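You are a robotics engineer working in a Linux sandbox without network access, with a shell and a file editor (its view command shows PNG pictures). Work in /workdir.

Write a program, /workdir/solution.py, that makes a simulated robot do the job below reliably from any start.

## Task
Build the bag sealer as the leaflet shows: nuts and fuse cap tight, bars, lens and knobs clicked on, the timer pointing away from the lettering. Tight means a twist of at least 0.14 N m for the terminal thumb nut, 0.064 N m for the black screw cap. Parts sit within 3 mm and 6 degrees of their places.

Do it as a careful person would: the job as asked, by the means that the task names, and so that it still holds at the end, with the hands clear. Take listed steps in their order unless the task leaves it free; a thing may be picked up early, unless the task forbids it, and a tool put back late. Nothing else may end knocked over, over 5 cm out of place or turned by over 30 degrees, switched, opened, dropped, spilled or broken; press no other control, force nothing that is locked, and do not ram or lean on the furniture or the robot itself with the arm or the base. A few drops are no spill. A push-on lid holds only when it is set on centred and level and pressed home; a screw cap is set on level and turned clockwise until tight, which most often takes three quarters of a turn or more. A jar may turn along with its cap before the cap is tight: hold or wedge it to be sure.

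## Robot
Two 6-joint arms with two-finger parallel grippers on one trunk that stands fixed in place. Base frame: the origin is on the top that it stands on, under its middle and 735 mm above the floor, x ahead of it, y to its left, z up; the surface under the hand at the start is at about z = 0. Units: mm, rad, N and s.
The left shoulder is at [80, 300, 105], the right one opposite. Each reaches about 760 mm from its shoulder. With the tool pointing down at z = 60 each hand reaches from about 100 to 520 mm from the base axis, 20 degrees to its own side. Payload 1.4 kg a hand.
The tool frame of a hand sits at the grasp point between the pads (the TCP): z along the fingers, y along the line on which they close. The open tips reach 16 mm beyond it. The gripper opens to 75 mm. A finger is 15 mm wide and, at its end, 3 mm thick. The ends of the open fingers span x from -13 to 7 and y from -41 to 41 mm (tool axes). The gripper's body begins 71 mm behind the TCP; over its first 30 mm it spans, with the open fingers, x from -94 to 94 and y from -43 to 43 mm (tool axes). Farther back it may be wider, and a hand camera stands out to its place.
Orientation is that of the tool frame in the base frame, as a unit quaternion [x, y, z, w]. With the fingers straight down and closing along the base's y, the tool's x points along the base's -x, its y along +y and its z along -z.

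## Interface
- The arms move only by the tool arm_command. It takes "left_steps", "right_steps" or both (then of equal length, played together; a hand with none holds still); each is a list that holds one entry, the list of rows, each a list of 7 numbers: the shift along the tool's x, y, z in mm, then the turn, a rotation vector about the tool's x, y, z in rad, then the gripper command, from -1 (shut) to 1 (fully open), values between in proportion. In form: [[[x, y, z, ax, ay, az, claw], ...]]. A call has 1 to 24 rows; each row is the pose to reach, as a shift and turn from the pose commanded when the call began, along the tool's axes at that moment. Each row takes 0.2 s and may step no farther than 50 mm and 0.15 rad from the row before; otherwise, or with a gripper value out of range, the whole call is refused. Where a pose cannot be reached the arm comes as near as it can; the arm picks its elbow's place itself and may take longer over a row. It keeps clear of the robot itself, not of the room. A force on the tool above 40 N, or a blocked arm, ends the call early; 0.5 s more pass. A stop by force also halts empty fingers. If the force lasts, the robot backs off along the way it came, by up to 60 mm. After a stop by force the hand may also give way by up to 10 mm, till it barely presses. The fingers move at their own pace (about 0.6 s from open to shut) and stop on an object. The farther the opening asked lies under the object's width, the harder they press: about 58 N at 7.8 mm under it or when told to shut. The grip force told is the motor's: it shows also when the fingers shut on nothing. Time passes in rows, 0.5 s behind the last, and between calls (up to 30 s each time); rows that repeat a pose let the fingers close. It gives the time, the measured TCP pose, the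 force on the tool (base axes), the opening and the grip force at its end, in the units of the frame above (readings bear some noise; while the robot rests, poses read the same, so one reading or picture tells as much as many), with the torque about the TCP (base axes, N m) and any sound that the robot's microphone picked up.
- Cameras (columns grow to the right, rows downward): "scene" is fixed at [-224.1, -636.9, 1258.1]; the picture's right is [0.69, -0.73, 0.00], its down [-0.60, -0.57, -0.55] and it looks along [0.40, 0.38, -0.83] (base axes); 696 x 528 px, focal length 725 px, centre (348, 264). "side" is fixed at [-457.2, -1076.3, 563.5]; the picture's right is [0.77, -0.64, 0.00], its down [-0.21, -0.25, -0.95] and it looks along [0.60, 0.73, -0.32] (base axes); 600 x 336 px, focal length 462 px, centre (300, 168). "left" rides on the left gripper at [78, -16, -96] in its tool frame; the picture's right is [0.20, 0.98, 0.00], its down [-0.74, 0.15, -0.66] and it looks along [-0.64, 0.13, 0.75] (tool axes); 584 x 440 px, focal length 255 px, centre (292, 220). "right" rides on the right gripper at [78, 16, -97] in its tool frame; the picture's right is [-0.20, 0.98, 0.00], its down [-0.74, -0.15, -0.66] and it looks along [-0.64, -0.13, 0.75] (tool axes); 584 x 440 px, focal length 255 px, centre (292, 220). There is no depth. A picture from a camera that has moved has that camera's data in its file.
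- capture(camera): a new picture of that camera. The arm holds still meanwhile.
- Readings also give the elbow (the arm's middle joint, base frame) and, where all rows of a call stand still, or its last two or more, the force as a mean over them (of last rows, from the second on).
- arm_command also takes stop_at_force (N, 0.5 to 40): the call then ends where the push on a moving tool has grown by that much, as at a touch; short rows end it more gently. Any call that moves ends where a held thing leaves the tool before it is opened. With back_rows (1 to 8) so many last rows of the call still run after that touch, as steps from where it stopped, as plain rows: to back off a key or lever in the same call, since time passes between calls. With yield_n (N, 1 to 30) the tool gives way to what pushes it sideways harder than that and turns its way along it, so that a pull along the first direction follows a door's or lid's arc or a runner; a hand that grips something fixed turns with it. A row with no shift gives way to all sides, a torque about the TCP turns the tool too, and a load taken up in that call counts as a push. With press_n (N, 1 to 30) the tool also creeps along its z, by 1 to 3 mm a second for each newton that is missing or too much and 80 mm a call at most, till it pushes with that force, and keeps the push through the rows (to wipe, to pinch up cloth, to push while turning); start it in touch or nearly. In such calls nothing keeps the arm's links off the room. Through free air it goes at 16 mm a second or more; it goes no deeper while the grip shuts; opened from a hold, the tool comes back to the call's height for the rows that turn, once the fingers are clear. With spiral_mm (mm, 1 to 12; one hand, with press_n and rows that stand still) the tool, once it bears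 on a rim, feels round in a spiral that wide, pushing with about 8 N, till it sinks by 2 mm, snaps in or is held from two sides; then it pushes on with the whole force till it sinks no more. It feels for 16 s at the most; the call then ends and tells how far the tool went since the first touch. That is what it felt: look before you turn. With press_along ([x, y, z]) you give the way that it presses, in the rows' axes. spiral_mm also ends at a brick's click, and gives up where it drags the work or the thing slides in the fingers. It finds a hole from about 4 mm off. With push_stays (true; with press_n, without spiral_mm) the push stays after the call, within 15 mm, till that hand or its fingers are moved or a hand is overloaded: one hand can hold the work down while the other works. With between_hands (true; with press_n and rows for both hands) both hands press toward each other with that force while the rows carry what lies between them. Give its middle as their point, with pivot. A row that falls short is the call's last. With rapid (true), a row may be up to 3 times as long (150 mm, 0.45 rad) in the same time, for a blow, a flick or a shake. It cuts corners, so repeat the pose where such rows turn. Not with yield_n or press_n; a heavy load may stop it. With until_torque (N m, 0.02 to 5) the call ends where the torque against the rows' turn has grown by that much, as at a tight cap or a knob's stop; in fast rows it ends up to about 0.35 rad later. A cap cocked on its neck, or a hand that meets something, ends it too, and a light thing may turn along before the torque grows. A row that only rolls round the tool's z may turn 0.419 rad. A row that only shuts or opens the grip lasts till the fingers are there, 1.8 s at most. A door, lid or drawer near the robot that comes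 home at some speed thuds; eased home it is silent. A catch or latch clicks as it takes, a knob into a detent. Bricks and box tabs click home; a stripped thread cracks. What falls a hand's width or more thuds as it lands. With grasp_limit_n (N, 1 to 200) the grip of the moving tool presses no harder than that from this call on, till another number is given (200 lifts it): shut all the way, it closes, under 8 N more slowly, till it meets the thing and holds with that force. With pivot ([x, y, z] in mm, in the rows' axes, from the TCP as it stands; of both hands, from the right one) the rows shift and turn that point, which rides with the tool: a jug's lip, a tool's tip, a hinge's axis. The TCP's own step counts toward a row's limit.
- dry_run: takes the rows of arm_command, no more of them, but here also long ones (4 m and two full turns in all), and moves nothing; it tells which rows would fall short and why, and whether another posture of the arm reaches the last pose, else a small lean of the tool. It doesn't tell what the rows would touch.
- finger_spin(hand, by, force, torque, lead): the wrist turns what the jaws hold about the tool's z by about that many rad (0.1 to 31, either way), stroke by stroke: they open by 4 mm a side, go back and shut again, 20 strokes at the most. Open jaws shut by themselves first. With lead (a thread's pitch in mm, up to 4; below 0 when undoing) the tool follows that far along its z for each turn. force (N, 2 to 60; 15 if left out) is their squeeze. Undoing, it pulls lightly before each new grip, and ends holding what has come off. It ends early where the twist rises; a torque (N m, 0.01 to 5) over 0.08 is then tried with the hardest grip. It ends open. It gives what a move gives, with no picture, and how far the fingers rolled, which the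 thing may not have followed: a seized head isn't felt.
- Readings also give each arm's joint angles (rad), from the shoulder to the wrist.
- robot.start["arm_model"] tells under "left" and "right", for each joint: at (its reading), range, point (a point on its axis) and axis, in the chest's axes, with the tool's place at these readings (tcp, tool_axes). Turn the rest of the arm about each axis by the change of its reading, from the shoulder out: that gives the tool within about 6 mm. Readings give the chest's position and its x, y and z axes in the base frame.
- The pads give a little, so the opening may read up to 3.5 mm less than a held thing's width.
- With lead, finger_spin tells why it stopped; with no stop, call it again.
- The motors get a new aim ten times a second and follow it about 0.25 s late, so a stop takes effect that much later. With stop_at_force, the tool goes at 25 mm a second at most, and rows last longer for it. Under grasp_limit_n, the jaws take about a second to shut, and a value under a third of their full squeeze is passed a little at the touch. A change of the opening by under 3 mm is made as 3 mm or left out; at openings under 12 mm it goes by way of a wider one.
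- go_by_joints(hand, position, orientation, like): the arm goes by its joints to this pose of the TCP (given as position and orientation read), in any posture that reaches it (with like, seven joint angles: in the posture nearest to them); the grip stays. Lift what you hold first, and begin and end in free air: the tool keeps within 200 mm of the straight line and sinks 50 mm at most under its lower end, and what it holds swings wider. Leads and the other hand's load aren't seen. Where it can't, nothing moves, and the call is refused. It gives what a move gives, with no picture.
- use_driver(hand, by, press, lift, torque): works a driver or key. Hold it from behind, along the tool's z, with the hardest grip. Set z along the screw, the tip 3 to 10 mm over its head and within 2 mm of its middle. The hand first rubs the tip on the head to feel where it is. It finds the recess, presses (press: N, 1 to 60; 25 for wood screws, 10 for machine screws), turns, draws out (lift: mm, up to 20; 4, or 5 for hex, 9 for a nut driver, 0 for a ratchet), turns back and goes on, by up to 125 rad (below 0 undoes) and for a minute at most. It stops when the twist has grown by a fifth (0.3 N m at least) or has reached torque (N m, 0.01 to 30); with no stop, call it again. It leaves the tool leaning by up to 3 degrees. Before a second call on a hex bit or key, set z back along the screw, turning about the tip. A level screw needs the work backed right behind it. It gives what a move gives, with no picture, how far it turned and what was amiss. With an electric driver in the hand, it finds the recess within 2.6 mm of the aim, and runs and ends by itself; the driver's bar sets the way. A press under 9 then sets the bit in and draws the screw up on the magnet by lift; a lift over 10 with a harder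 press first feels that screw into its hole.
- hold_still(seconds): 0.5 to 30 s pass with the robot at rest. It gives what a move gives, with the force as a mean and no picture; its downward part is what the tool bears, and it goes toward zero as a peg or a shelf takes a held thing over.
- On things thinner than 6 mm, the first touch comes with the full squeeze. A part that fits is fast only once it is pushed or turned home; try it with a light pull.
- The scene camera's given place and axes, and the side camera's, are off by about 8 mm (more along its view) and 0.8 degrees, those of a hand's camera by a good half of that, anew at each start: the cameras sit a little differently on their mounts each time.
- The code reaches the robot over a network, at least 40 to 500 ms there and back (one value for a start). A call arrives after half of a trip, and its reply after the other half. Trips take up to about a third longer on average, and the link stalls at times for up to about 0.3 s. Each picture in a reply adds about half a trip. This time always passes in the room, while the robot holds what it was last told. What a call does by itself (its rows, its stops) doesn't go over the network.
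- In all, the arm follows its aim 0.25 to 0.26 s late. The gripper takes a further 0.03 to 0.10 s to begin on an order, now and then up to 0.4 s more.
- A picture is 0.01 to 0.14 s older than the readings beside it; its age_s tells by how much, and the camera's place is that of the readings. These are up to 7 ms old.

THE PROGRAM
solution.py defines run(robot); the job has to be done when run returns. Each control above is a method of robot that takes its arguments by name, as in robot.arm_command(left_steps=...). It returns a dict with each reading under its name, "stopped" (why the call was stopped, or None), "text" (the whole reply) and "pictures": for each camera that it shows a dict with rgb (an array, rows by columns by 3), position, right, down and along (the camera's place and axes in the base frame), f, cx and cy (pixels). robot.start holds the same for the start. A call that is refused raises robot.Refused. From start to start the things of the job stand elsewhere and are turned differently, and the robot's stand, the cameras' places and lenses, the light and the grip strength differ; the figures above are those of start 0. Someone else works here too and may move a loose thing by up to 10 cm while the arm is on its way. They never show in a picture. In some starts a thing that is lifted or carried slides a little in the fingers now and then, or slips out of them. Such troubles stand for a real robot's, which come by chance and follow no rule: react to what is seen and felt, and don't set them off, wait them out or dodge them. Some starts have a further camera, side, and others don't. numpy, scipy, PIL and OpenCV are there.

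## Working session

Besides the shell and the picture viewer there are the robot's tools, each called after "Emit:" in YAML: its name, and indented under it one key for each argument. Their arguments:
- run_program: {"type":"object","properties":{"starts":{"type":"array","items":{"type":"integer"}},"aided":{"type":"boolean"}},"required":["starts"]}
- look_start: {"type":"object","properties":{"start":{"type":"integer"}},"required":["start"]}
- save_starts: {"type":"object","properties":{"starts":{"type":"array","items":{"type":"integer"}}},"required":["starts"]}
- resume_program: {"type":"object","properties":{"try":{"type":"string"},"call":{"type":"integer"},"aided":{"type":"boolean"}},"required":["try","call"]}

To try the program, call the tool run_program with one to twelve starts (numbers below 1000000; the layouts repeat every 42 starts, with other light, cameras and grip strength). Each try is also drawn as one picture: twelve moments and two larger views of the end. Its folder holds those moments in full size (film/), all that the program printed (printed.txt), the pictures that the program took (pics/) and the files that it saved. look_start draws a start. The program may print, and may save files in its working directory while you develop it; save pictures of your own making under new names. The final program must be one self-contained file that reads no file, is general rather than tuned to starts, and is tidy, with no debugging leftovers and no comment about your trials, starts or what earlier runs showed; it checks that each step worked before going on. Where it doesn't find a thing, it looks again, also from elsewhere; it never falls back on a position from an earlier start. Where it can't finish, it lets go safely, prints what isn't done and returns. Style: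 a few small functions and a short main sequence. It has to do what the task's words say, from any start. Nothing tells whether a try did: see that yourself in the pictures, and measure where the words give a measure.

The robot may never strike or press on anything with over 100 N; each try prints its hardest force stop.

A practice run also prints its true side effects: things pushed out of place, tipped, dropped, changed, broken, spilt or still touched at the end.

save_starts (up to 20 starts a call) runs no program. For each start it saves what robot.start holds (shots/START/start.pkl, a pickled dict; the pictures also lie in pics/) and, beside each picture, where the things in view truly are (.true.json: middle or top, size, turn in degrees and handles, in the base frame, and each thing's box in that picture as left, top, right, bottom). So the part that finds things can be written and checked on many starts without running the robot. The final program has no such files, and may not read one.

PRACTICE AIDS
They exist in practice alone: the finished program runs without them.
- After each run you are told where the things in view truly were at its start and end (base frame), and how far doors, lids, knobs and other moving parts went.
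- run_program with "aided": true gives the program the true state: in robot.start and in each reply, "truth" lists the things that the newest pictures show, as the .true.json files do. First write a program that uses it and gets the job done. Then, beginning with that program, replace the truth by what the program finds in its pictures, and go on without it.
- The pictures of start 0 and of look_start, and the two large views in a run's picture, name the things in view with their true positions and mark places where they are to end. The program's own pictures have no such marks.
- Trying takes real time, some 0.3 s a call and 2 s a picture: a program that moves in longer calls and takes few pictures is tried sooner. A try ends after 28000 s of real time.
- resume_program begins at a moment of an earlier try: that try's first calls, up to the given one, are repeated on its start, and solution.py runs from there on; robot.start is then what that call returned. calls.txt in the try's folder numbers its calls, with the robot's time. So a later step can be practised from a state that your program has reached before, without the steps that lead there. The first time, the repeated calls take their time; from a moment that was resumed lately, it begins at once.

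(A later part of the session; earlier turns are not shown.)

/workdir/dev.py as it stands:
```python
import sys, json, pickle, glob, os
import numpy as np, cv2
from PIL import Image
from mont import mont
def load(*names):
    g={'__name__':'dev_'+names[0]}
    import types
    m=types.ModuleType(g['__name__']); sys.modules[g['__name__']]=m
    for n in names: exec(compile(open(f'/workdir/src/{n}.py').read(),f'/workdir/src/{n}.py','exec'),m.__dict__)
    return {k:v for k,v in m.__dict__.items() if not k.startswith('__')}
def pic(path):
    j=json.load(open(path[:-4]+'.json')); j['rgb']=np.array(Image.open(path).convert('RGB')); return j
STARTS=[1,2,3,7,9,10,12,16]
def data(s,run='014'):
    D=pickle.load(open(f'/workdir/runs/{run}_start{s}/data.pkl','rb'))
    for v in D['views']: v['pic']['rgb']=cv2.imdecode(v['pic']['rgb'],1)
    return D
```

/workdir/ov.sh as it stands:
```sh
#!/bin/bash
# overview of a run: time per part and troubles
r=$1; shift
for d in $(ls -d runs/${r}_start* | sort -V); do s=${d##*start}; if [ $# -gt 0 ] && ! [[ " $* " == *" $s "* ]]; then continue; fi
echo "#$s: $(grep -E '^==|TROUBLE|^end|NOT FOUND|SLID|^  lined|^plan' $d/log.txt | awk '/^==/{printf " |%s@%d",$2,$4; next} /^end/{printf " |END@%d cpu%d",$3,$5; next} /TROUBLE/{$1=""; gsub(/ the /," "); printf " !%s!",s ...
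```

Emit:
run_program:
  starts: [11,12,13,14,15,16,17,18,19,20,21,22]
  aided: true

```text
start 11: the program ran to its end; ended at 2747 s after 1538 calls; force stops 1, the hardest at 40 N; side effects: none; picture: runs/028_start11/film.png
truly, at the start (base frame, mm): sealer body middle [317.0, 103.0, 53.0], turned -91.0 degrees; white insulator bar middle [351.0, 450.0, 14.0], turned -86.0 degrees; heating strip middle [404.0, 454.0, 17.0], turned -86.0 degrees; brown non-stick cover middle [456.0, 457.0, 16.0], turned -86.0 degrees; return spring middle [317.0, 374.0, 27.0], turned -4.0 degrees; sealer arm middle [445.0, 128.0, 31.0], turned -82.0 degrees; red hinge pin middle [255.0, -227.0, 15.0], turned -85.0 degrees; terminal thumb nut middle [280.0, 540.0, 13.0], turned -56.0 degrees; terminal thumb nut middle [263.0, 459.0, 13.0], turned -154.0 degrees; clamp bar middle [405.0, -170.0, 21.0], turned -90.0 degrees; clamp bar middle [453.0, -170.0, 21.0], turned -90.0 degrees; black push knob middle [440.0, -265.0, 23.0], turned -90.0 degrees; black screw cap middle [282.0, -288.0, 18.0], turned 55.0 degrees; orange lamp lens middle [323.0, -121.0, 14.0], turned 11.0 degrees; white timer knob middle [347.0, -199.0, 15.0], turned 95.0 degrees; sealer fittings tray middle [365.0, -205.0, 9.0], turned -90.0 degrees
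truly, at the end (base frame, mm): sealer body middle [297.0, 106.0, 53.0], turned -85.0 degrees; white insulator bar middle [314.0, 40.0, 70.0], turned 95.0 degrees; heating strip middle [314.0, 40.0, 80.0], turned -85.0 degrees; brown non-stick cover middle [314.0, 39.0, 72.0], turned 95.0 degrees; return spring middle [305.0, 154.0, 83.0], turned -59.0 degrees; sealer arm middle [306.0, 134.0, 118.0], turned -85.0 degrees; red hinge pin middle [289.0, 256.0, 92.0], turned -85.0 degrees; terminal thumb nut middle [308.0, 121.0, 89.0], turned 41.0 degrees; terminal thumb nut middle [322.0, -42.0, 89.0], turned 103.0 degrees; clamp bar middle [296.0, 38.0, 79.0], turned -85.0 degrees; clamp bar middle [334.0, 41.0, 79.0], turned -85.0 degrees; black push knob middle [315.0, 4.0, 162.0], turned -40.0 degrees; black screw cap middle [257.0, 143.0, 83.0], turned 174.0 degrees; orange lamp lens middle [258.0, 91.0, 70.0], turned 25.0 degrees; white timer knob middle [255.0, 201.0, 73.0], turned -85.0 degrees; sealer parts tray middle [372.0, 452.0, 9.0], turned -86.0 degrees

start 12: the program ran to its end; ended at 3565 s after 2167 calls; force stops 0; side effects: none; picture: runs/028_start12/film.png
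truly, at the start (base frame, mm): sealer body middle [257.0, 101.0, 53.0], turned -84.0 degrees; white insulator bar middle [355.0, 453.0, 14.0], turned -90.0 degrees; heating strip middle [409.0, 452.0, 17.0], turned -90.0 degrees; brown non-stick cover middle [449.0, 498.0, 16.0], turned 87.0 degrees; return spring middle [212.0, 321.0, 21.0], turned 145.0 degrees; sealer arm middle [434.0, 146.0, 31.0], turned -94.0 degrees; red hinge pin middle [337.0, -327.0, 15.0], turned -165.0 degrees; fuse middle [262.0, -151.0, 22.0], turned -89.0 degrees; terminal thumb nut middle [237.0, 545.0, 10.0], turned 96.0 degrees; terminal thumb nut middle [302.0, 453.0, 13.0], turned -90.0 degrees; clamp bar middle [383.0, -180.0, 21.0], turned -89.0 degrees; clamp bar middle [431.0, -179.0, 21.0], turned -89.0 degrees; black push knob middle [414.0, -304.0, 23.0], turned 23.0 degrees; black screw cap middle [247.0, -239.0, 18.0], turned 26.0 degrees; orange lamp lens middle [304.0, -230.0, 14.0], turned -178.0 degrees; white timer knob middle [326.0, -133.0, 15.0], turned -178.0 degrees
truly, at the end (base frame, mm): sealer body middle [258.0, 101.0, 53.0], turned -84.0 degrees; white insulator bar middle [277.0, 35.0, 70.0], turned 96.0 degrees; heating strip middle [277.0, 35.0, 80.0], turned 96.0 degrees; brown non-stick cover middle [278.0, 34.0, 72.0], turned -84.0 degrees; sealer arm middle [430.0, 133.0, 15.0], turned -90.0 degrees; red hinge pin middle [337.0, -327.0, 15.0], turned -165.0 degrees; fuse middle [217.0, 136.0, 78.0], turned -84.0 degrees; terminal thumb nut middle [286.0, -47.0, 89.0], turned 110.0 degrees; clamp bar middle [296.0, 37.0, 79.0], turned -84.0 degrees; clamp bar middle [258.0, 33.0, 79.0], turned -84.0 degrees; black push knob middle [414.0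, -305.0, 23.0], turned 23.0 degrees; black screw cap middle [216.0, 137.0, 83.0], turned -158.0 degrees; orange lamp lens middle [219.0, 85.0, 70.0], turned 171.0 degrees; white timer knob middle [214.0, 195.0, 73.0], turned -82.0 degrees; sealer parts tray middle [377.0, 453.0, 9.0], turned -90.0 degrees; sealer fittings tray middle [343.0, -215.0, 9.0], turned -89.0 degrees
Stopped, as the lever could not be mounted. Not done: lever, pin, knob

start 13: the program ran to its end; ended at 7497 s after 4258 calls; force stops 1, the hardest at 43 N; side effects: none; picture: runs/028_start13/film.png
truly, at the start (base frame, mm): sealer body middle [246.0, 19.0, 53.0], turned -100.0 degrees; white insulator bar middle [343.0, 335.0, 14.0], turned -90.0 degrees; heating strip middle [397.0, 335.0, 17.0], turned -90.0 degrees; brown non-stick cover middle [449.0, 335.0, 16.0], turned -90.0 degrees; return spring middle [121.0, 222.0, 21.0], turned 55.0 degrees; sealer arm middle [413.0, 20.0, 31.0], turned -99.0 degrees; red hinge pin middle [275.0, -407.0, 15.0], turned -179.0 degrees; fuse middle [286.0, -248.0, 22.0], turned -96.0 degrees; terminal thumb nut middle [315.0, 449.0, 9.0], turned 38.0 degrees; terminal thumb nut middle [290.0, 335.0, 13.0], turned -90.0 degrees; clamp bar middle [402.0, -291.0, 21.0], turned -96.0 degrees; clamp bar middle [450.0, -296.0, 21.0], turned -96.0 degrees; black push knob middle [457.0, -385.0, 23.0], turned -99.0 degrees; black screw cap middle [389.0, -404.0, 18.0], turned -86.0 degrees; orange lamp lens middle [358.0, -345.0, 14.0], turned 151.0 degrees; white timer knob middle [329.0, -270.0, 15.0], turned 53.0 degrees
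truly, at the end (base frame, mm): sealer body middle [246.0, 19.0, 53.0], turned -100.0 degrees; white insulator bar middle [247.0, -50.0, 70.0], turned 80.0 degrees; heating strip middle [247.0, -50.0, 80.0], turned -100.0 degrees; brown non-stick cover middle [247.0, -49.0, 72.0], turned 80.0 degrees; return spring middle [266.0, 63.0, 83.0], turned 109.0 degrees; sealer arm middle [263.0, 43.0, 119.0], turned -100.0 degrees; red hinge pin middle [256.0, 168.0, 94.0], turned 63.0 degrees; fuse middle [124.0, 67.0, 3.0], turned 79.0 degrees; terminal thumb nut middle [232.0, -131.0, 89.0], turned 125.0 degrees; terminal thumb nut middle [261.0, 31.0, 89.0], turned 146.0 degrees; clamp bar middle [228.0, -47.0, 79.0], turned -101.0 degrees; clamp bar middle [265.0, -53.0, 79.0], turned -100.0 degrees; black push knob middle [457.0, -385.0, 23.0], turned -99.0 degrees; black screw cap middle [217.0, 65.0, 83.0], turned 8.0 degrees; orange lamp lens middle [205.0, 14.0, 70.0], turned 22.0 degrees; white timer knob middle [231.0, 121.0, 73.0], turned -100.0 degrees
Stopped, as the pin could not be mounted. Not done: pin, knob

start 14: the program ran to its end; ended at 2319 s after 1249 calls; force stops 0; side effects: none; picture: runs/028_start14/film.png
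truly, at the start (base frame, mm): sealer body middle [271.0, 64.0, 53.0], turned -81.0 degrees; white insulator bar middle [343.0, 385.0, 14.0], turned -90.0 degrees; heating strip middle [397.0, 385.0, 17.0], turned -90.0 degrees; brown non-stick cover middle [449.0, 385.0, 16.0], turned -90.0 degrees; return spring middle [149.0, 305.0, 21.0], turned 154.0 degrees; sealer arm middle [462.0, 68.0, 31.0], turned -81.0 degrees; red hinge pin middle [282.0, -369.0, 9.0], turned 88.0 degrees; terminal thumb nut middle [275.0, 416.0, 13.0], turned -67.0 degrees; terminal thumb nut middle [338.0, 499.0, 9.0], turned 20.0 degrees; clamp bar middle [405.0, -220.0, 21.0], turned -90.0 degrees; clamp bar middle [453.0, -220.0, 21.0], turned -90.0 degrees; black push knob middle [440.0, -315.0, 23.0], turned -90.0 degrees; black screw cap middle [292.0, -294.0, 18.0], turned 175.0 degrees; orange lamp lens middle [347.0, -179.0, 14.0], turned 48.0 degrees; white timer knob middle [358.0, -260.0, 15.0], turned 125.0 degrees; sealer fittings tray middle [365.0, -255.0, 9.0], turned -90.0 degrees
truly, at the end (base frame, mm): sealer body middle [271.0, 64.0, 53.0], turned -82.0 degrees; white insulator bar middle [292.0, -1.0, 70.0], turned 99.0 degrees; heating strip middle [292.0, -2.0, 80.0], turned 98.0 degrees; brown non-stick cover middle [292.0, 0.0, 72.0], turned 98.0 degrees; return spring middle [276.0, 113.0, 83.0], turned 158.0 degrees; sealer arm middle [278.0, 93.0, 118.0], turned -82.0 degrees; red hinge pin middle [254.0, 214.0, 92.0], turned -81.0 degrees; terminal thumb nut middle [280.0, 80.0, 89.0], turned 161.0 degrees; terminal thumb nut middle [304.0, -82.0, 89.0], turned -116.0 degrees; clamp bar middle [274.0, -4.0, 79.0], turned -82.0 degrees; clamp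 bar middle [311.0, 1.0, 79.0], turned -81.0 degrees; black push knob middle [296.0, -37.0, 162.0], turned -22.0 degrees; black screw cap middle [228.0, 98.0, 83.0], turned 152.0 degrees; orange lamp lens middle [233.0, 46.0, 70.0], turned 39.0 degrees; white timer knob middle [224.0, 156.0, 73.0], turned -82.0 degrees; sealer parts tray middle [365.0, 385.0, 9.0], turned -90.0 degrees

start 15: the program ran to its end; ended at 2547 s after 1413 calls; force stops 0; side effects: none; picture: runs/028_start15/film.png
truly, at the start (base frame, mm): sealer body middle [302.0, -43.0, 53.0], turned -83.0 degrees; white insulator bar middle [332.0, 286.0, 14.0], turned -89.0 degrees; heating strip middle [386.0, 287.0, 17.0], turned -89.0 degrees; brown non-stick cover middle [438.0, 288.0, 16.0], turned -89.0 degrees; return spring middle [167.0, 188.0, 21.0], turned 129.0 degrees; sealer arm middle [426.0, -53.0, 31.0], turned -86.0 degrees; red hinge pin middle [338.0, -418.0, 15.0], turned -85.0 degrees; terminal thumb nut middle [293.0, 379.0, 13.0], turned 73.0 degrees; terminal thumb nut middle [492.0, 370.0, 7.0], turned 29.0 degrees; clamp bar middle [374.0, -320.0, 21.0], turned -85.0 degrees; clamp bar middle [422.0, -316.0, 21.0], turned -85.0 degrees; black push knob middle [417.0, -412.0, 23.0], turned -85.0 degrees; black screw cap middle [306.0, -319.0, 18.0], turned 107.0 degrees; orange lamp lens middle [316.0, -377.0, 14.0], turned -39.0 degrees; white timer knob middle [257.0, -423.0, 15.0], turned -17.0 degrees; sealer parts tray middle [354.0, 287.0, 9.0], turned -89.0 degrees
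truly, at the end (base frame, mm): sealer body middle [302.0, -43.0, 53.0], turned -83.0 degrees; white insulator bar middle [322.0, -110.0, 70.0], turned -83.0 degrees; brown non-stick cover middle [323.0, -109.0, 72.0], turned -83.0 degrees; return spring middle [308.0, 5.0, 83.0], turned -165.0 degrees; sealer arm middle [310.0, -15.0, 118.0], turned -84.0 degrees; red hinge pin middle [290.0, 107.0, 92.0], turned -84.0 degrees; terminal thumb nut middle [332.0, -191.0, 89.0], turned -112.0 degrees; clamp bar middle [303.0, -112.0, 79.0], turned -82.0 degrees; clamp bar middle [341.0, -107.0, 79.0], turned 97.0 degrees; black push knob middle [324.0, -145.0, 163.0], turned -18.0 degrees; black screw cap middle [260.0, -8.0, 83.0], turned -24.0 degrees; orange lamp lens middle [264.0, -60.0, 70.0], turned 9.0 degrees; white timer knob middle [257.0, 50.0, 73.0], turned -83.0 degrees; sealer fittings tray middle [338.0, -358.0, 9.0], turned -85.0 degrees; sealer parts tray middle [354.0, 287.0, 9.0], turned -89.0 degrees; yellow t-shirt middle [199.0, 686.0, 35.0], its own corners (two of the hem, then the upper outer ends) [[223.0, 626.0, 1.0], [176.0, 677.0, 1.0], [210.0, 792.0, 1.0], [238.0, 711.0, 1.0]], the middle of its top edge [220.0, 702.0, 77.0], 17% lying open

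start 16: the program ran to its end; ended at 3607 s after 2397 calls; force stops 0; side effects: none; picture: runs/028_start16/film.png
truly, at the start (base frame, mm): sealer body middle [305.0, 56.0, 53.0], turned -91.0 degrees; white insulator bar middle [352.0, 393.0, 14.0], turned -90.0 degrees; heating strip middle [406.0, 393.0, 17.0], turned -90.0 degrees; brown non-stick cover middle [458.0, 392.0, 16.0], turned -90.0 degrees; return spring middle [118.0, 243.0, 21.0], turned 68.0 degrees; sealer arm middle [446.0, 92.0, 31.0], turned -96.0 degrees; red hinge pin middle [329.0, -346.0, 15.0], turned -73.0 degrees; fuse middle [270.0, -237.0, 22.0], turned -81.0 degrees; terminal thumb nut middle [110.0, 463.0, 7.0], turned 21.0 degrees; terminal thumb nut middle [236.0, 406.0, 7.0], turned -110.0 degrees; clamp bar middle [393.0, -248.0, 21.0], turned -81.0 degrees; clamp bar middle [441.0, -240.0, 21.0], turned -81.0 degrees; black push knob middle [458.0, -348.0, 23.0], turned -56.0 degrees; black screw cap middle [279.0, -291.0, 21.0], turned -81.0 degrees; orange lamp lens middle [348.0, -302.0, 14.0], turned -112.0 degrees; white timer knob middle [344.0, -203.0, 15.0], turned -131.0 degrees
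truly, at the end (base frame, mm): sealer body middle [305.0, 56.0, 53.0], turned -91.0 degrees; white insulator bar middle [316.0, -12.0, 70.0], turned 89.0 degrees; heating strip middle [315.0, -12.0, 80.0], turned -91.0 degrees; brown non-stick cover middle [316.0, -11.0, 72.0], turned 89.0 degrees; return spring middle [118.0, 243.0, 21.0], turned 68.0 degrees; sealer arm middle [446.0, 92.0, 31.0], turned -96.0 degrees; red hinge pin middle [329.0, -346.0, 15.0], turned -73.0 degrees; fuse middle [270.0, -237.0, 22.0], turned -81.0 degrees; terminal thumb nut middle [313.0, -94.0, 89.0], turned -93.0 degrees; terminal thumb nut middle [317.0, 70.0, 89.0], turned -175.0 degrees; clamp bar middle [296.0, -12.0, 79.0], turned 89.0 degrees; clamp bar middle [334.0, -13.0, 79.0], turned 88.0 degrees; black push knob middle [458.0, -348.0, 23.0], turned -56.0 degrees; black screw cap middle [279.0, -291.0, 21.0], turned -81.0 degrees; orange lamp lens middle [348.0, -302.0, 14.0], turned -112.0 degrees; white timer knob middle [344.0, -203.0, 15.0], turned -131.0 degrees
Stopped, as the spring could not be mounted. Not done: spring, fuse, timer, lens, cap, lever, pin, knob

start 17: the program ran to its end; ended at 3149 s after 1657 calls; force stops 0; side effects: none; picture: runs/028_start17/film.png
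truly, at the start (base frame, mm): sealer body middle [267.0, 43.0, 53.0], turned -90.0 degrees; white insulator bar middle [344.0, 400.0, 14.0], turned -84.0 degrees; heating strip middle [398.0, 406.0, 17.0], turned -84.0 degrees; brown non-stick cover middle [450.0, 411.0, 16.0], turned -84.0 degrees; return spring middle [143.0, 251.0, 21.0], turned 105.0 degrees; sealer arm middle [409.0, 61.0, 31.0], turned -86.0 degrees; red hinge pin middle [372.0, -367.0, 15.0], turned 121.0 degrees; fuse middle [264.0, -226.0, 22.0], turned -81.0 degrees; terminal thumb nut middle [285.0, 455.0, 13.0], turned -84.0 degrees; terminal thumb nut middle [307.0, 417.0, 13.0], turned -27.0 degrees; clamp bar middle [387.0, -237.0, 21.0], turned -81.0 degrees; clamp bar middle [434.0, -229.0, 21.0], turned -81.0 degrees; black push knob middle [436.0, -325.0, 23.0], turned -81.0 degrees; black screw cap middle [304.0, -197.0, 18.0], turned 171.0 degrees; orange lamp lens middle [348.0, -258.0, 14.0], turned -82.0 degrees; white timer knob middle [302.0, -280.0, 15.0], turned -129.0 degrees
truly, at the end (base frame, mm): sealer body middle [267.0, 43.0, 53.0], turned -90.0 degrees; white insulator bar middle [278.0, -25.0, 70.0], turned 90.0 degrees; heating strip middle [278.0, -24.0, 80.0], turned -90.0 degrees; brown non-stick cover middle [279.0, -24.0, 72.0], turned 90.0 degrees; return spring middle [279.0, 91.0, 83.0], turned 150.0 degrees; sealer arm middle [278.0, 70.0, 118.0], turned -91.0 degrees; red hinge pin middle [272.0, 194.0, 92.0], turned -91.0 degrees; terminal thumb nut middle [279.0, 57.0, 89.0], turned 156.0 degrees; clamp bar middle [297.0, -25.0, 79.0], turned 90.0 degrees; clamp bar middle [260.0, -25.0, 79.0], turned 90.0 degrees; black push knob middle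 [276.0, -60.0, 162.0], turned -34.0 degrees; black screw cap middle [230.0, 83.0, 83.0], turned 169.0 degrees; orange lamp lens middle [227.0, 31.0, 70.0], turned -58.0 degrees; white timer knob middle [234.0, 141.0, 73.0], turned -90.0 degrees; sealer parts tray middle [366.0, 403.0, 9.0], turned -84.0 degrees; sealer fittings tray middle [353.0, -277.0, 9.0], turned -81.0 degrees

start 18: the program ran to its end; ended at 3010 s after 1578 calls; force stops 0; side effects: none; picture: runs/028_start18/film.png
truly, at the start (base frame, mm): sealer body middle [267.0, 64.0, 53.0], turned -100.0 degrees; white insulator bar middle [325.0, 388.0, 14.0], turned -90.0 degrees; heating strip middle [379.0, 388.0, 17.0], turned -90.0 degrees; brown non-stick cover middle [431.0, 388.0, 16.0], turned -90.0 degrees; return spring middle [147.0, 246.0, 21.0], turned -153.0 degrees; sealer arm middle [429.0, 33.0, 31.0], turned -73.0 degrees; red hinge pin middle [255.0, -357.0, 14.0], turned -45.0 degrees; terminal thumb nut middle [493.0, 353.0, 7.0], turned 174.0 degrees; terminal thumb nut middle [239.0, 389.0, 13.0], turned -158.0 degrees; clamp bar middle [405.0, -220.0, 21.0], turned -90.0 degrees; clamp bar middle [453.0, -220.0, 21.0], turned -90.0 degrees; black push knob middle [440.0, -315.0, 23.0], turned -90.0 degrees; black screw cap middle [365.0, -284.0, 18.0], turned 24.0 degrees; orange lamp lens middle [306.0, -271.0, 14.0], turned -114.0 degrees; white timer knob middle [352.0, -186.0, 15.0], turned 138.0 degrees; sealer fittings tray middle [365.0, -255.0, 9.0], turned -90.0 degrees
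truly, at the end (base frame, mm): sealer body middle [267.0, 64.0, 53.0], turned -100.0 degrees; white insulator bar middle [267.0, -5.0, 70.0], turned 80.0 degrees; heating strip middle [268.0, -4.0, 80.0], turned -100.0 degrees; brown non-stick cover middle [268.0, -4.0, 72.0], turned 81.0 degrees; return spring middle [287.0, 109.0, 83.0], turned -103.0 degrees; sealer arm middle [283.0, 89.0, 118.0], turned -100.0 degrees; red hinge pin middle [298.0, 212.0, 92.0], turned -98.0 degrees; terminal thumb nut middle [281.0, 76.0, 89.0], turned 92.0 degrees; terminal thumb nut middle [254.0, -86.0, 89.0], turned -16.0 degrees; clamp bar middle [286.0, -8.0, 79.0], turned -100.0 degrees; black push knob middle [260.0, -40.0, 162.0], turned -38.0 degrees; black screw cap middle [237.0, 110.0, 83.0], turned -28.0 degrees; orange lamp lens middle [226.0, 59.0, 70.0], turned -87.0 degrees; white timer knob middle [251.0, 166.0, 73.0], turned -99.0 degrees; sealer parts tray middle [347.0, 388.0, 9.0], turned -90.0 degrees; sealer fittings tray middle [365.0, -255.0, 9.0], turned -90.0 degrees

start 19: the program ran to its end; ended at 1774 s after 1108 calls; force stops 0; side effects: none; picture: runs/028_start19/film.png
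truly, at the start (base frame, mm): sealer body middle [314.0, 68.0, 53.0], turned -90.0 degrees; white insulator bar middle [343.0, 385.0, 14.0], turned -90.0 degrees; heating strip middle [397.0, 385.0, 17.0], turned -90.0 degrees; brown non-stick cover middle [449.0, 385.0, 16.0], turned -90.0 degrees; return spring middle [164.0, 281.0, 21.0], turned 113.0 degrees; sealer arm middle [446.0, 41.0, 31.0], turned -85.0 degrees; red hinge pin middle [249.0, -313.0, 15.0], turned -77.0 degrees; terminal thumb nut middle [293.0, 432.0, 13.0], turned 87.0 degrees; terminal thumb nut middle [495.0, 335.0, 9.0], turned 75.0 degrees; clamp bar middle [405.0, -220.0, 21.0], turned -90.0 degrees; clamp bar middle [453.0, -220.0, 21.0], turned -90.0 degrees; black push knob middle [420.0, -312.0, 23.0], turned 25.0 degrees; black screw cap middle [285.0, -245.0, 21.0], turned -90.0 degrees; orange lamp lens middle [236.0, -185.0, 8.0], turned 170.0 degrees; white timer knob middle [343.0, -215.0, 15.0], turned -90.0 degrees; sealer fittings tray middle [365.0, -255.0, 9.0], turned -90.0 degrees
truly, at the end (base frame, mm): sealer body middle [314.0, 68.0, 53.0], turned -90.0 degrees; white insulator bar middle [327.0, 1.0, 70.0], turned 90.0 degrees; return spring middle [325.0, 116.0, 83.0], turned 145.0 degrees; sealer arm middle [324.0, 95.0, 118.0], turned -90.0 degrees; red hinge pin middle [319.0, 219.0, 92.0], turned -96.0 degrees; terminal thumb nut middle [326.0, 82.0, 89.0], turned -16.0 degrees; clamp bar middle [307.0, 0.0, 79.0], turned -90.0 degrees; clamp bar middle [345.0, 0.0, 79.0], turned -90.0 degrees; black push knob middle [323.0, -35.0, 162.0], turned 56.0 degrees; black screw cap middle [277.0, 108.0, 83.0], turned -104.0 degrees; orange lamp lens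 middle [274.0, 56.0, 70.0], turned -148.0 degrees; white timer knob middle [280.0, 166.0, 73.0], turned -90.0 degrees; sealer parts tray middle [365.0, 385.0, 9.0], turned -90.0 degrees; sealer fittings tray middle [365.0, -255.0, 9.0], turned -90.0 degrees; arm rest middle [445.0, 52.0, 10.0], turned -85.0 degrees; yellow t-shirt middle [199.0, 786.0, 35.0], its own corners (two of the hem, then the upper outer ends) [[223.0, 726.0, 1.0], [176.0, 777.0, 1.0], [210.0, 892.0, 1.0], [238.0, 811.0, 1.0]], the middle of its top edge [220.0, 802.0, 77.0], 17% lying open

start 20: the program ran to its end; ended at 4360 s after 2449 calls; force stops 0; side effects: none; picture: runs/028_start20/film.png
truly, at the start (base frame, mm): sealer body middle [263.0, -46.0, 53.0], turned -79.0 degrees; white insulator bar middle [325.0, 302.0, 14.0], turned -82.0 degrees; heating strip middle [378.0, 310.0, 17.0], turned -82.0 degrees; brown non-stick cover middle [430.0, 317.0, 16.0], turned -82.0 degrees; sealer arm middle [443.0, -28.0, 31.0], turned -84.0 degrees; red hinge pin middle [232.0, -408.0, 9.0], turned 7.0 degrees; fuse middle [285.0, -290.0, 22.0], turned -90.0 degrees; terminal thumb nut middle [449.0, 170.0, 7.0], turned 148.0 degrees; terminal thumb nut middle [236.0, 370.0, 13.0], turned -93.0 degrees; clamp bar middle [405.0, -320.0, 21.0], turned -90.0 degrees; clamp bar middle [453.0, -320.0, 21.0], turned -90.0 degrees; black push knob middle [462.0, -445.0, 23.0], turned 140.0 degrees; black screw cap middle [279.0, -437.0, 18.0], turned 126.0 degrees; orange lamp lens middle [336.0, -407.0, 14.0], turned -117.0 degrees; white timer knob middle [321.0, -358.0, 15.0], turned 160.0 degrees; sealer parts tray middle [346.0, 305.0, 9.0], turned -82.0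 degrees
truly, at the end (base frame, mm): sealer body middle [264.0, -46.0, 53.0], turned -79.0 degrees; white insulator bar middle [289.0, -111.0, 70.0], turned -79.0 degrees; heating strip middle [303.0, -110.0, 68.0], turned -79.0 degrees; brown non-stick cover middle [431.0, 316.0, 16.0], turned -81.0 degrees; sealer arm middle [443.0, -28.0, 31.0], turned -84.0 degrees; red hinge pin middle [232.0, -408.0, 9.0], turned 7.0 degrees; fuse middle [285.0, -290.0, 22.0], turned -90.0 degrees; terminal thumb nut middle [449.0, 170.0, 7.0], turned 148.0 degrees; terminal thumb nut middle [237.0, 369.0, 13.0], turned -93.0 degrees; clamp bar middle [405.0, -320.0, 21.0], turned -90.0 degrees; clamp bar middle [453.0, -320.0, 21.0], turned -90.0 degrees; black push knob middle [462.0, -445.0, 23.0], turned 140.0 degrees; black screw cap middle [279.0, -437.0, 18.0], turned 126.0 degrees; orange lamp lens middle [336.0, -407.0, 14.0], turned -117.0 degrees; white timer knob middle [321.0, -358.0, 15.0], turned 160.0 degrees; sealer fittings tray middle [365.0, -355.0, 9.0], turned -90.0 degrees
Stopped, as the strip could not be mounted. Not done: strip, nut, nut, cover, bar, bar, spring, fuse, timer, lens, cap, lever, pin, knob

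start 21: the program ran to its end; ended at 2313 s after 1295 calls; force stops 0; side effects: none; picture: runs/028_start21/film.png
truly, at the start (base frame, mm): sealer body middle [283.0, 81.0, 53.0], turned -77.0 degrees; white insulator bar middle [383.0, 405.0, 14.0], turned -83.0 degrees; heating strip middle [436.0, 412.0, 17.0], turned -83.0 degrees; brown non-stick cover middle [488.0, 418.0, 16.0], turned -83.0 degrees; return spring middle [193.0, 355.0, 21.0], turned -131.0 degrees; sealer arm middle [443.0, 78.0, 31.0], turned -89.0 degrees; red hinge pin middle [264.0, -349.0, 15.0], turned -110.0 degrees; fuse middle [254.0, -194.0, 22.0], turned -88.0 degrees; terminal thumb nut middle [337.0, 492.0, 13.0], turned -72.0 degrees; terminal thumb nut middle [296.0, 491.0, 13.0], turned -97.0 degrees; clamp bar middle [375.0, -220.0, 21.0], turned -88.0 degrees; clamp bar middle [423.0, -218.0, 21.0], turned -88.0 degrees; black push knob middle [413.0, -314.0, 23.0], turned -88.0 degrees; black screw cap middle [236.0, -231.0, 18.0], turned -109.0 degrees; orange lamp lens middle [325.0, -287.0, 14.0], turned -150.0 degrees; white timer knob middle [313.0, -178.0, 15.0], turned 54.0 degrees
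truly, at the end (base frame, mm): sealer body middle [283.0, 81.0, 53.0], turned -77.0 degrees; white insulator bar middle [311.0, 18.0, 70.0], turned 103.0 degrees; heating strip middle [311.0, 17.0, 80.0], turned 104.0 degrees; brown non-stick cover middle [312.0, 17.0, 72.0], turned -77.0 degrees; return spring middle [284.0, 130.0, 83.0], turned -29.0 degrees; sealer arm middle [288.0, 110.0, 118.0], turned -77.0 degrees; red hinge pin middle [254.0, 229.0, 92.0], turned -77.0 degrees; terminal thumb nut middle [330.0, -62.0, 89.0], turned 155.0 degrees; terminal thumb nut middle [292.0, 98.0, 89.0], turned 174.0 degrees; clamp bar middle [292.0, 13.0, 79.0], turned -77.0 degrees; clamp bar middle [329.0, 22.0, 79.0], turned -77.0 degrees; black push knob middle [317.0, -17.0, 163.0], turned 32.0 degrees; black screw cap middle [238.0, 111.0, 83.0], turned 61.0 degrees; orange lamp lens middle [247.0, 60.0, 70.0], turned -107.0 degrees; white timer knob middle [228.0, 169.0, 73.0], turned -74.0 degrees; sealer parts tray middle [404.0, 408.0, 9.0], turned -83.0 degrees

start 22: the program ran to its end; ended at 9289 s after 5549 calls; force stops 0; side effects: none; picture: runs/028_start22/film.png
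truly, at the start (base frame, mm): sealer body middle [256.0, -27.0, 53.0], turned 78.0 degrees; white insulator bar middle [343.0, 285.0, 14.0], turned -90.0 degrees; heating strip middle [397.0, 285.0, 17.0], turned -90.0 degrees; brown non-stick cover middle [449.0, 285.0, 16.0], turned -90.0 degrees; return spring middle [192.0, 190.0, 21.0], turned 18.0 degrees; sealer arm middle [436.0, -46.0, 31.0], turned -109.0 degrees; red hinge pin middle [234.0, -454.0, 9.0], turned -173.0 degrees; fuse middle [285.0, -290.0, 22.0], turned -90.0 degrees; terminal thumb nut middle [281.0, 377.0, 13.0], turned 133.0 degrees; terminal thumb nut middle [441.0, 363.0, 13.0], turned 90.0 degrees; clamp bar middle [405.0, -320.0, 21.0], turned -90.0 degrees; clamp bar middle [453.0, -320.0, 21.0], turned -90.0 degrees; black push knob middle [357.0, -379.0, 23.0], turned -125.0 degrees; black screw cap middle [261.0, -343.0, 18.0], turned -82.0 degrees; orange lamp lens middle [368.0, -429.0, 14.0], turned -98.0 degrees; white timer knob middle [368.0, -300.0, 15.0], turned 96.0 degrees
truly, at the end (base frame, mm): sealer body middle [255.0, -26.0, 53.0], turned 77.0 degrees; white insulator bar middle [258.0, 43.0, 70.0], turned -103.0 degrees; heating strip middle [259.0, 43.0, 80.0], turned -103.0 degrees; brown non-stick cover middle [258.0, 42.0, 72.0], turned -103.0 degrees; return spring middle [232.0, -70.0, 83.0], turned 8.0 degrees; sealer arm middle [235.0, -53.0, 117.0], turned 77.0 degrees; red hinge pin middle [392.0, 112.0, 9.0], turned 0.0 degrees; terminal thumb nut middle [240.0, -37.0, 89.0], turned 3.0 degrees; clamp bar middle [277.0, 38.0, 79.0], turned 77.0 degrees; clamp bar middle [240.0, 47.0, 79.0], turned 77.0 degrees; black push knob middle [359.0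, -378.0, 23.0], turned -125.0 degrees; black screw cap middle [282.0, -74.0, 83.0], turned -46.0 degrees; orange lamp lens middle [296.0, -24.0, 70.0], turned 34.0 degrees; white timer knob middle [265.0, -129.0, 73.0], turned 77.0 degrees; sealer fittings tray middle [367.0, -354.0, 9.0], turned -90.0 degrees; sealer parts tray middle [365.0, 285.0, 9.0], turned -90.0 degrees
Stopped, as the pin could not be mounted. Not done: pin, knob
```

```bash
cd /workdir && ./ov.sh 028 | cut -c1-1500
```

```text
#11:  |insulator@0 l. |strip@181 l l. |nut@244 l. |nut@552 l. |cover@889 l. |bar@984 r. |bar@1109 r. |spring@1198 l. |fuse@1251 l. |timer@1323 r r r l. |lens@1517 l........ ! lens does not go in! r. |cap@2020 r. |lever@2273 l. |pin@2330 l. l ! body is not where it was! |knob@2654 r. |END@2747 cpu359
#12:  |insulator@0 l. |strip@143 l. |nut@184 l. |nut@432 l l. |cover@761 l. |bar@827 r. |bar@885 r. |spring@933 l ! fingers did not get round spring! l. |fuse@1107 l~. |timer@1198 l ! timer is not where it was! l l. |lens@1414 r. |cap@1483 r r. |lever@1751 l ! left arm was stopped: stopped in row 5 (lef! l ! no hand can get lever to its place! l ! no hand can get lever to its place! l ! no hand can get lever to its place! l ! lever is not where it was! l ! no hand can get lever to its place! ?lever ! lever is not to be seen! l ! fingers did not shut on lever alone! l ! no hand can get lever to its place! r ! fingers did not shut on lever alone! l ! no hand can get lever to its place! l ! no hand can get lever to its place! l ! fingers did not shut on lever alone! l ! no hand can get lever to its place! l ! fingers did not shut on lever alone! l ! no hand can get lever to its place! |END@3565 cpu665
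#13:  |insulator@0 l. |strip@166 l l. |nut@208 l. |nut@535 l l l l. ! nut is not where it was let go! |cover@959 l. |bar@1029 r~~. |bar@1095 r~. ! bar does not go in! r~. |spring@1445 r ! fingers did not get round spring! l l........ |fuse@1990 r r......~ |timer@2289 r. |lens@2364 r.~. ! lens does not go in! r.~. ! lens does not go in! r r r~. |cap@2920 r r r~. l ! cap is not where it was! l l l l l l l l. r r r r r. |lever@3908 l. |pin@4010 r r r ! fingers did not shut on pin alone! r..~.~ ! pin is not where it was let go! l~. ! pin is not where it was let go! l r l~. ! pin is not where it was let go! ?pin ! pin is not to be seen! r~. l ! pin is not where it was! l. ! pin is not where it was let go! l ! left arm was stopped: stopped in row 4 (lef! l ! no hand can get pin to its place! l........ ! pin does not go in! l ! no hand can get pin to its place! ?pin ! pin is not to be seen! ?pin ! pin is not to be seen! l ! no hand can get pin to its place! ?pin ! pin is not to be seen! |END@7497 cpu1294
#14:  |insulator@0 l.. |strip@258 l.~~ |nut@341 l. |nut@646 l l l l. |cover@978 l. |bar@1056 r. |bar@1128 r. |spring@1203 l. |fuse@1290 r. |timer@1363 r. |lens@1432 r. |cap@1492 r r r r r. |lever@1886 l. |pin@1963 r r l.. |knob@2243 r. |END@2319 cpu372
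#15:  |insulator@0 l.. |strip@216 l. |nut@315 l. |nut@645 l. |cover@987 l. |bar@1055 r. |bar@1129 r r~. |spring@1183 l l. |fuse@1236 r r. |timer@1291 r r. |lens@1344 r r r. |cap@1394 r r r r r r ! fingers did not shut on cap alone! r~ r ! cap is not where it was! r r l. |lever@2161 l. |pin@2256 r... |knob@2464 r. |END@2547 cpu510
#16:  |insulator@0 l. |strip@198 l l. |nut@284 l. |nut@551 l. |cover@865 l. |bar@928 r. |bar@983 r. |spring@1074 r r r r l l r l l l r r l l r l l ! fingers did not get round spring! l l l ! fingers did not get round spring! r l ! fingers did not get round spring! l ! fingers did not get round spring! r l l l l ! fingers did not get round spring! l ! fingers did not get round spring! l ! fingers did not get round spring! r l ! fingers did not get round spring! l ! fingers did not get round spring! l ! fingers did not get round spring! l ! fingers did not get round spring! l ! fingers did not get round spring! l l l ! fingers did not get round spring! r l l l ! fingers did not get round spring! r r l ! left arm was stopped: out of reach! l ! fingers did not get round spring! |END@3607 cpu648
#17:  |insulator@0 l. |strip@177 l l. |nut@239 l. |nut@626 l. |cover@943 l.. |bar@1108 r. |bar@1250 r. |spring@1358 l l........ ! spring does not go in! r l r l l l. |fuse@1942 r.~ |timer@2033 r. |lens@2102 r. |cap@2192 r r r r r r r r. |lever@2702 l. |pin@2815 r r r r.. |knob@3044 r. |END@3148 cpu500
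#18:  |insulator@0 l. |strip@252 l l. |nut@320 l. |nut@602 l. |cover@959 l. |bar@1089 r. |bar@1168 r. |spring@1265 l l.. |fuse@1376 r. |timer@1438 r.. |lens@1622 r r. |cap@1721 r r r.. |lever@2050 l. |pin@2206 r........ ! pin does not go in! r. |knob@2924 r. |END@3009 cpu277
#19:  |insulator@0 l.. |strip@208 l. |nut@282 l. |nut@568 l. |cover@850 l.. |bar@925 r. |bar@1018 r. |spring@1078 l l. |fuse@1130 l.~ |timer@1193 r. |lens@1307 r. |cap@1370 r. |lever@1536 l. |pin@1589 r. |knob@1679 r. |END@1773 cpu130
#20:  |insulator@0 l........ ! insulator does not go in! l........ ! insulator does not go in! l........ ! insulator does not go in! l r. |strip@2455 l~ ! left arm was stopped: stopped in row 5 (lef! l ! no hand can get strip to its place! l ! no hand can get strip to its place! l ! no hand can get strip to its place! l ! no hand can get strip to its place! l ! no hand can get strip to its place! l ! no hand can get strip to its place! l ! no hand can get strip to its place! l ! no hand can get strip to its place! l ! no hand can get strip to its place! l ! no hand can get strip to its place! l ! no hand can get strip to its place! l ! no hand can get strip to its place! l ! no hand can get strip to its place! l ! strip is not where it was! l ! no hand can get strip to its place! |END@4360 cpu681
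#21:  |insulator@0 l. |strip@181 l..... |nut@443 l. |nut@728 l l l. |cover@1036 l. |bar@1086 r. |bar@1183 r. |spring@1256 l. |fuse@1317 r. |timer@1364 r l. |lens@1497 r. |cap@1544 r r l l l. |lever@1908 l. |pin@2014 r l. |knob@2217 r. |END@2313 cpu356
#22:  |insulator@0 l. |strip@160 l. |nut@209 l l l. |nut@522 l. |cover@913 l. |bar@1022 r. |bar@1120 r. |spring@1191 r. |fuse@1249 r. |timer@1315 r. |lens@1374 r. |cap@1458 r ! cap is not where it was! r r r.~....... ! cap does not go in! r r. |lever@2437 l r.~ |pin@2671 r ! fingers did not get round pin! r r r r r r........ ! pin does not go in! r........ ! pin does not go in! r........ ! pin does not go in! r........ ! pin does not go in! r........ ! pin does not go in! r........ ! pin does not go in! r........ ! pin does not go in! r........ ! pin does not go in! r........ ! pin does not go in! r........ ! pin does not go in! r........ ! pin does not go in! r........ ! pin does not go in! r l........ ! pin does not go in! |END@9289 cpu1057
```

```bash
cd /workdir && head -120 runs/028_start20/log.txt | cut -c1-190 | grep -vE "settled" | head -90
```

```text
== insulator t 0.0 cpu 0
body 0.64 [264. -42.] -78
  way body ['0.716', '0.255']
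calibrated 0.7060278661726129
tray 0.67 [334. 306.] -81
tray 0.88 [ 358. -352.] -90
calibrated 0.7502956026806828
  way tray ['0.589', '0.554']
  way tray ['0.585', '0.518']
leaflet 0.79 [512.  60.] [516.   58.4]
    still fuse 0.54
    lever 0.74 2 0.74 [437.3 -26.1  30.8] 0
    insulator 0.77 7 0.77 [315.2 304.8  14.1] 3
    strip 0.79 3 0.79 [369.  312.7  17.7] 2
    cover 0.71 13 0.71 [421.  321.4  16.6] 2
    bar 0.64 6 0.64 [ 447.4 -319.6   21.5] 0
    bar 0.69 5 0.69 [ 400.4 -319.4   20.7] 0
    knob 0.71 13 0.71 [ 457.2 -444.2   22.4] 1
    pin 0.71 24 0.71 [ 225.5 -407.8    8.7] 91
    timer 0.35 12 0.35 [678.1 259.1   8.2] 15
    timer 0.71 14 0.71 [ 316.  -359.2   13. ] 5
    cap 0.71 7 0.71 [ 273.6 -438.    16.1] 89
    lens 0.80 2 0.80 [ 331.2 -407.4   13.8] 1
    nut 0.68 26 0.68 [223.9 372.4  12.3] 1
    nut 0.73 26 0.73 [443.2 172.9   4.5] 1
    spring 0.21 1 0.21 [ 76.8 370.4  22.4] 13
    spring 0.66 7 0.66 [256.8 163.9  20.3] 2
      down insulator True 3.1 0.5  0.77 0.76
      down strip True 2.2 1.0  0.79 0.79
      down nut True 0.7 0.8  0.69 0.68
      down nut True 0.7 2.6  0.73 0.72
      down cover True 1.5 1.0  0.71 0.69
      down bar True 0.3 0.5  0.68 0.67
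      down bar True 0.4 0.4  0.72 0.67
      down spring True 1.6 0.7  0.66 0.65
      down fuse True 1.7 0.6  0.56 0.54
      bore timer [ -0.  -12.5]
      down timer True 5.2 2.2  0.70 0.71
      bore lens [ -0.  -33.9]
      down lens True 0.7 0.5  0.79 0.79
      bore cap [108.7  -0. ]
      down cap True 0.7 1.8  0.74 0.75
      down lever True 0.4 1.0  0.75 0.75
      down pin True 0.6 0.2  0.71 0.70
      down knob True 0.5 0.6  0.71 0.71
RES insulator [314.7 304.6  13.8] [-10.3   2.6  -0.2] tilt 0/0 True
RES strip [368.7 312.2  16.8] [-9.3  2.2 -0.2] tilt 0/0 True
RES nut [223.9 372.3  13.1] [-12.1   2.3   0.1] tilt 0/0 True
RES nut [442.4 173.    7.1] [-6.6  3.   0.1] tilt 0/0 True
RES cover [420.5 321.3  15.7] [-9.5  4.3 -0.3] tilt 0/0 True
RES bar [ 447.5 -319.7   21.1] [-5.5  0.3  0.1] tilt 0/0 True
RES bar [ 400.2 -319.5   21.1] [-4.8  0.5  0.1] tilt 0/0 True
RES spring [256.6 163.9  20. ] [-8.4 -0.1 -1. ] tilt 0/0 True
RES fuse [ 279.  -288.9   22. ] [-6.   1.1 -0. ] tilt 0/0 True
RES timer [ 315.5 -358.5   15.1] [-5.5 -0.5  0.1] tilt 0/0 True
RES lens [ 331.  -407.2   14.3] [-5.  -0.2  0.3] tilt 0/0 True
RES cap [ 273.4 -437.5   17.6] [-5.6 -0.5 -0.4] tilt 90/90 True
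RES lever [437.5 -26.6  30.3] [-5.5  1.4 -0.7] tilt 0/0 True
RES pin [ 225.6 -407.4    8.8] [-6.4  0.6 -0.2] tilt 90/23 True
RES knob [ 456.8 -444.    23. ] [-5.2  1.  -0. ] tilt 0/0 True
plan insulator left take 0.7 on 0.9 direct 1.6 spots 0 contact [ 0.   0.  10.5] tilt -15.0 inset 11
    see h40 [77.5] [ 4.4  0.5  0.7 -0.1 -0.1  0.4] miss [ 4.5 -0.1 38.3  0.1 -0.3 -0.4]
    see h14 [77.2 77.1] [ 4.5  0.6  0.4 -0.2 -0.4  0.4] miss [ 3.5  0.5 15.2 -0.  -0.5  0. ]
    see h0 [77.6 77.  76.3] [ 5.6  0.5  0.9 -0.3 -0.5  0.2] miss [ 0.6  1.9  2.8 -0.   0.1  0.1]
  gap 13.3 width 14 37.2
    measure 0.64 [-0.4  0.5 -4.6 -0.1 -1.8 -0.1]
    locate 0.65 [0.2 0.4 3.3 0.5 1.  0.1]
    measure 0.65 [-0.5  0.5 -4.8 -0.2 -2.2 -0.1]
    locate 0.70 [ 2.1  0.  -1.  -0.2 -0.5  0.1]
    measure 0.65 [ 2.6  0.4 -5.7 -1.5  3.1 -1.7]
  miss [ 8.   2.4 -6.   7.6 -2.1  4.3] tilt 5.2 t 165.8
    locate 0.72 [ 1.2 -0.2 -0.5 -0.1  0.1 -0.1]
    measure 0.60 [-0.7  0.5 -4.7 -0.4  0.7 -0.2]
  miss [-2.7 -1.8  2.3 -2.1  2.  -2.2] tilt 2.7 t 182.7
    locate 0.71 [-0.4  0.2  0.3 -0.1  0.1  0. ]
    measure 0.62 [-0.7  0.5 -4.7 -0.5  0.5 -0.1]
  miss [-1.2 -0.3 -0.9 -1.1  0.2 -1.9] tilt 0.5 t 201.1
    locate 0.70 [-0.3  0.2 -0.5  0.  -0.1 -0.1]
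    measure 0.63 [-0.7  0.5 -4.7 -0.8  0.5 -0. ]
  miss [ 0.2 -0.3 -1.1  0.2 -0.1 -1.5] tilt 0.3 t 214.4
  lined [ 0.3  0.4 12.7] tilt 1.0 yaw -0.1 F [-2.6 -0.4 -0.2] gap 13.3
  entered [ 0.6 -0.2 12.7] tilt 0.9 yaw -0.1 F [-4.7 -1.3  2.1] gap 13.3
  slid [ 0.5  1.4 13.5] tilt 0.8 yaw 0.1 F [-2.3 -1.3  1.3] gap 13.3
  wiggled [ 1.   0.9 13.2] tilt 1.0 yaw -0.3 F [-1.2 -0.4  2.8] gap 13.3
  slid [ 0.7  1.2 13.2] tilt 0.9 yaw -0.2 F [-3.7 -0.8  1.7] gap 13.3
  wiggled [ 1.1  1.  13.1] tilt 1.0 yaw -0.4 F [-1.  -0.3  4. ] gap 13.3
  slid [ 0.5  1.7 13.2] tilt 0.9 yaw 0.3 F [-3.5 -2.4  0.3] gap 13.3
    locate 0.70 [-0.2 -1.3  0.7  0.1  0.   0.3]
    measure 0.63 [-0.7  0.5 -4.7 -0.4  0.3 -0.1]
  looked [ 0.9  0.3 12.6] tilt 1.0 yaw -0.0 F [-3.5 -2.4  0.3] gap 13.3
```

```bash
cd /workdir && ls runs/028_start20/ | head -12; cat sn.py; python3 sn.py runs/028_start20/s00[1-8]*.pkl -w 150 -s 1 -c 4
```

```text
calls.txt
creep.txt
film
film.png
log.txt
pics
printed.txt
s001_p_insulator.pkl
s002_p_insulator.pkl
s003_p_insulator.pkl
s004_m_insulator.pkl
s005_m_insulator.pkl
import sys; sys.path.insert(0,'/workdir')
from dev import *
globals().update(load('a_geom','c_see','d_models','x_dev'))
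def show(f,w=110,scale=2,plain=False):
    d=pickle.load(open(f,'rb')); rgb=cv2.imdecode(d['rgb'],1)[...,::-1]
    v=View(dict(rgb=rgb,f=254.9,cx=292,cy=220),np.ones(3),d['T'],[(fingers(d['gap'],.7),inv(d['mount']))]); v.rgb=rgb.astype(np.float32)
    items=[(SHAPES.get(n) or body_shape(),T) for n,T in d['items']]
    sh,T=items[0]; c=place(T,(sh.points.min(0)+sh.points.max(0))/2)
    im=draw(v,[] if plain else items,scale,around(v,c,w),others=items); cv2.putText(im,f.split('/')[-2][-4:]+' '+f.split('/')[-1][:-4],(2,12),0,.45,(255,255,0)); return im
if __name__=='__main__':
    import argparse
    a=argparse.ArgumentParser(); a.add_argument('f',nargs='+'); a.add_argument('-c',type=int,default=4); a.add_argument('-w',type=int,default=100); a.add_argument('-s',type=int,default=2); a.add_argument('-p',action='store_true')
    a=a.parse_args(); mont([show(f,a.w,a.s,a.p) for f in a.f],a.c)
```

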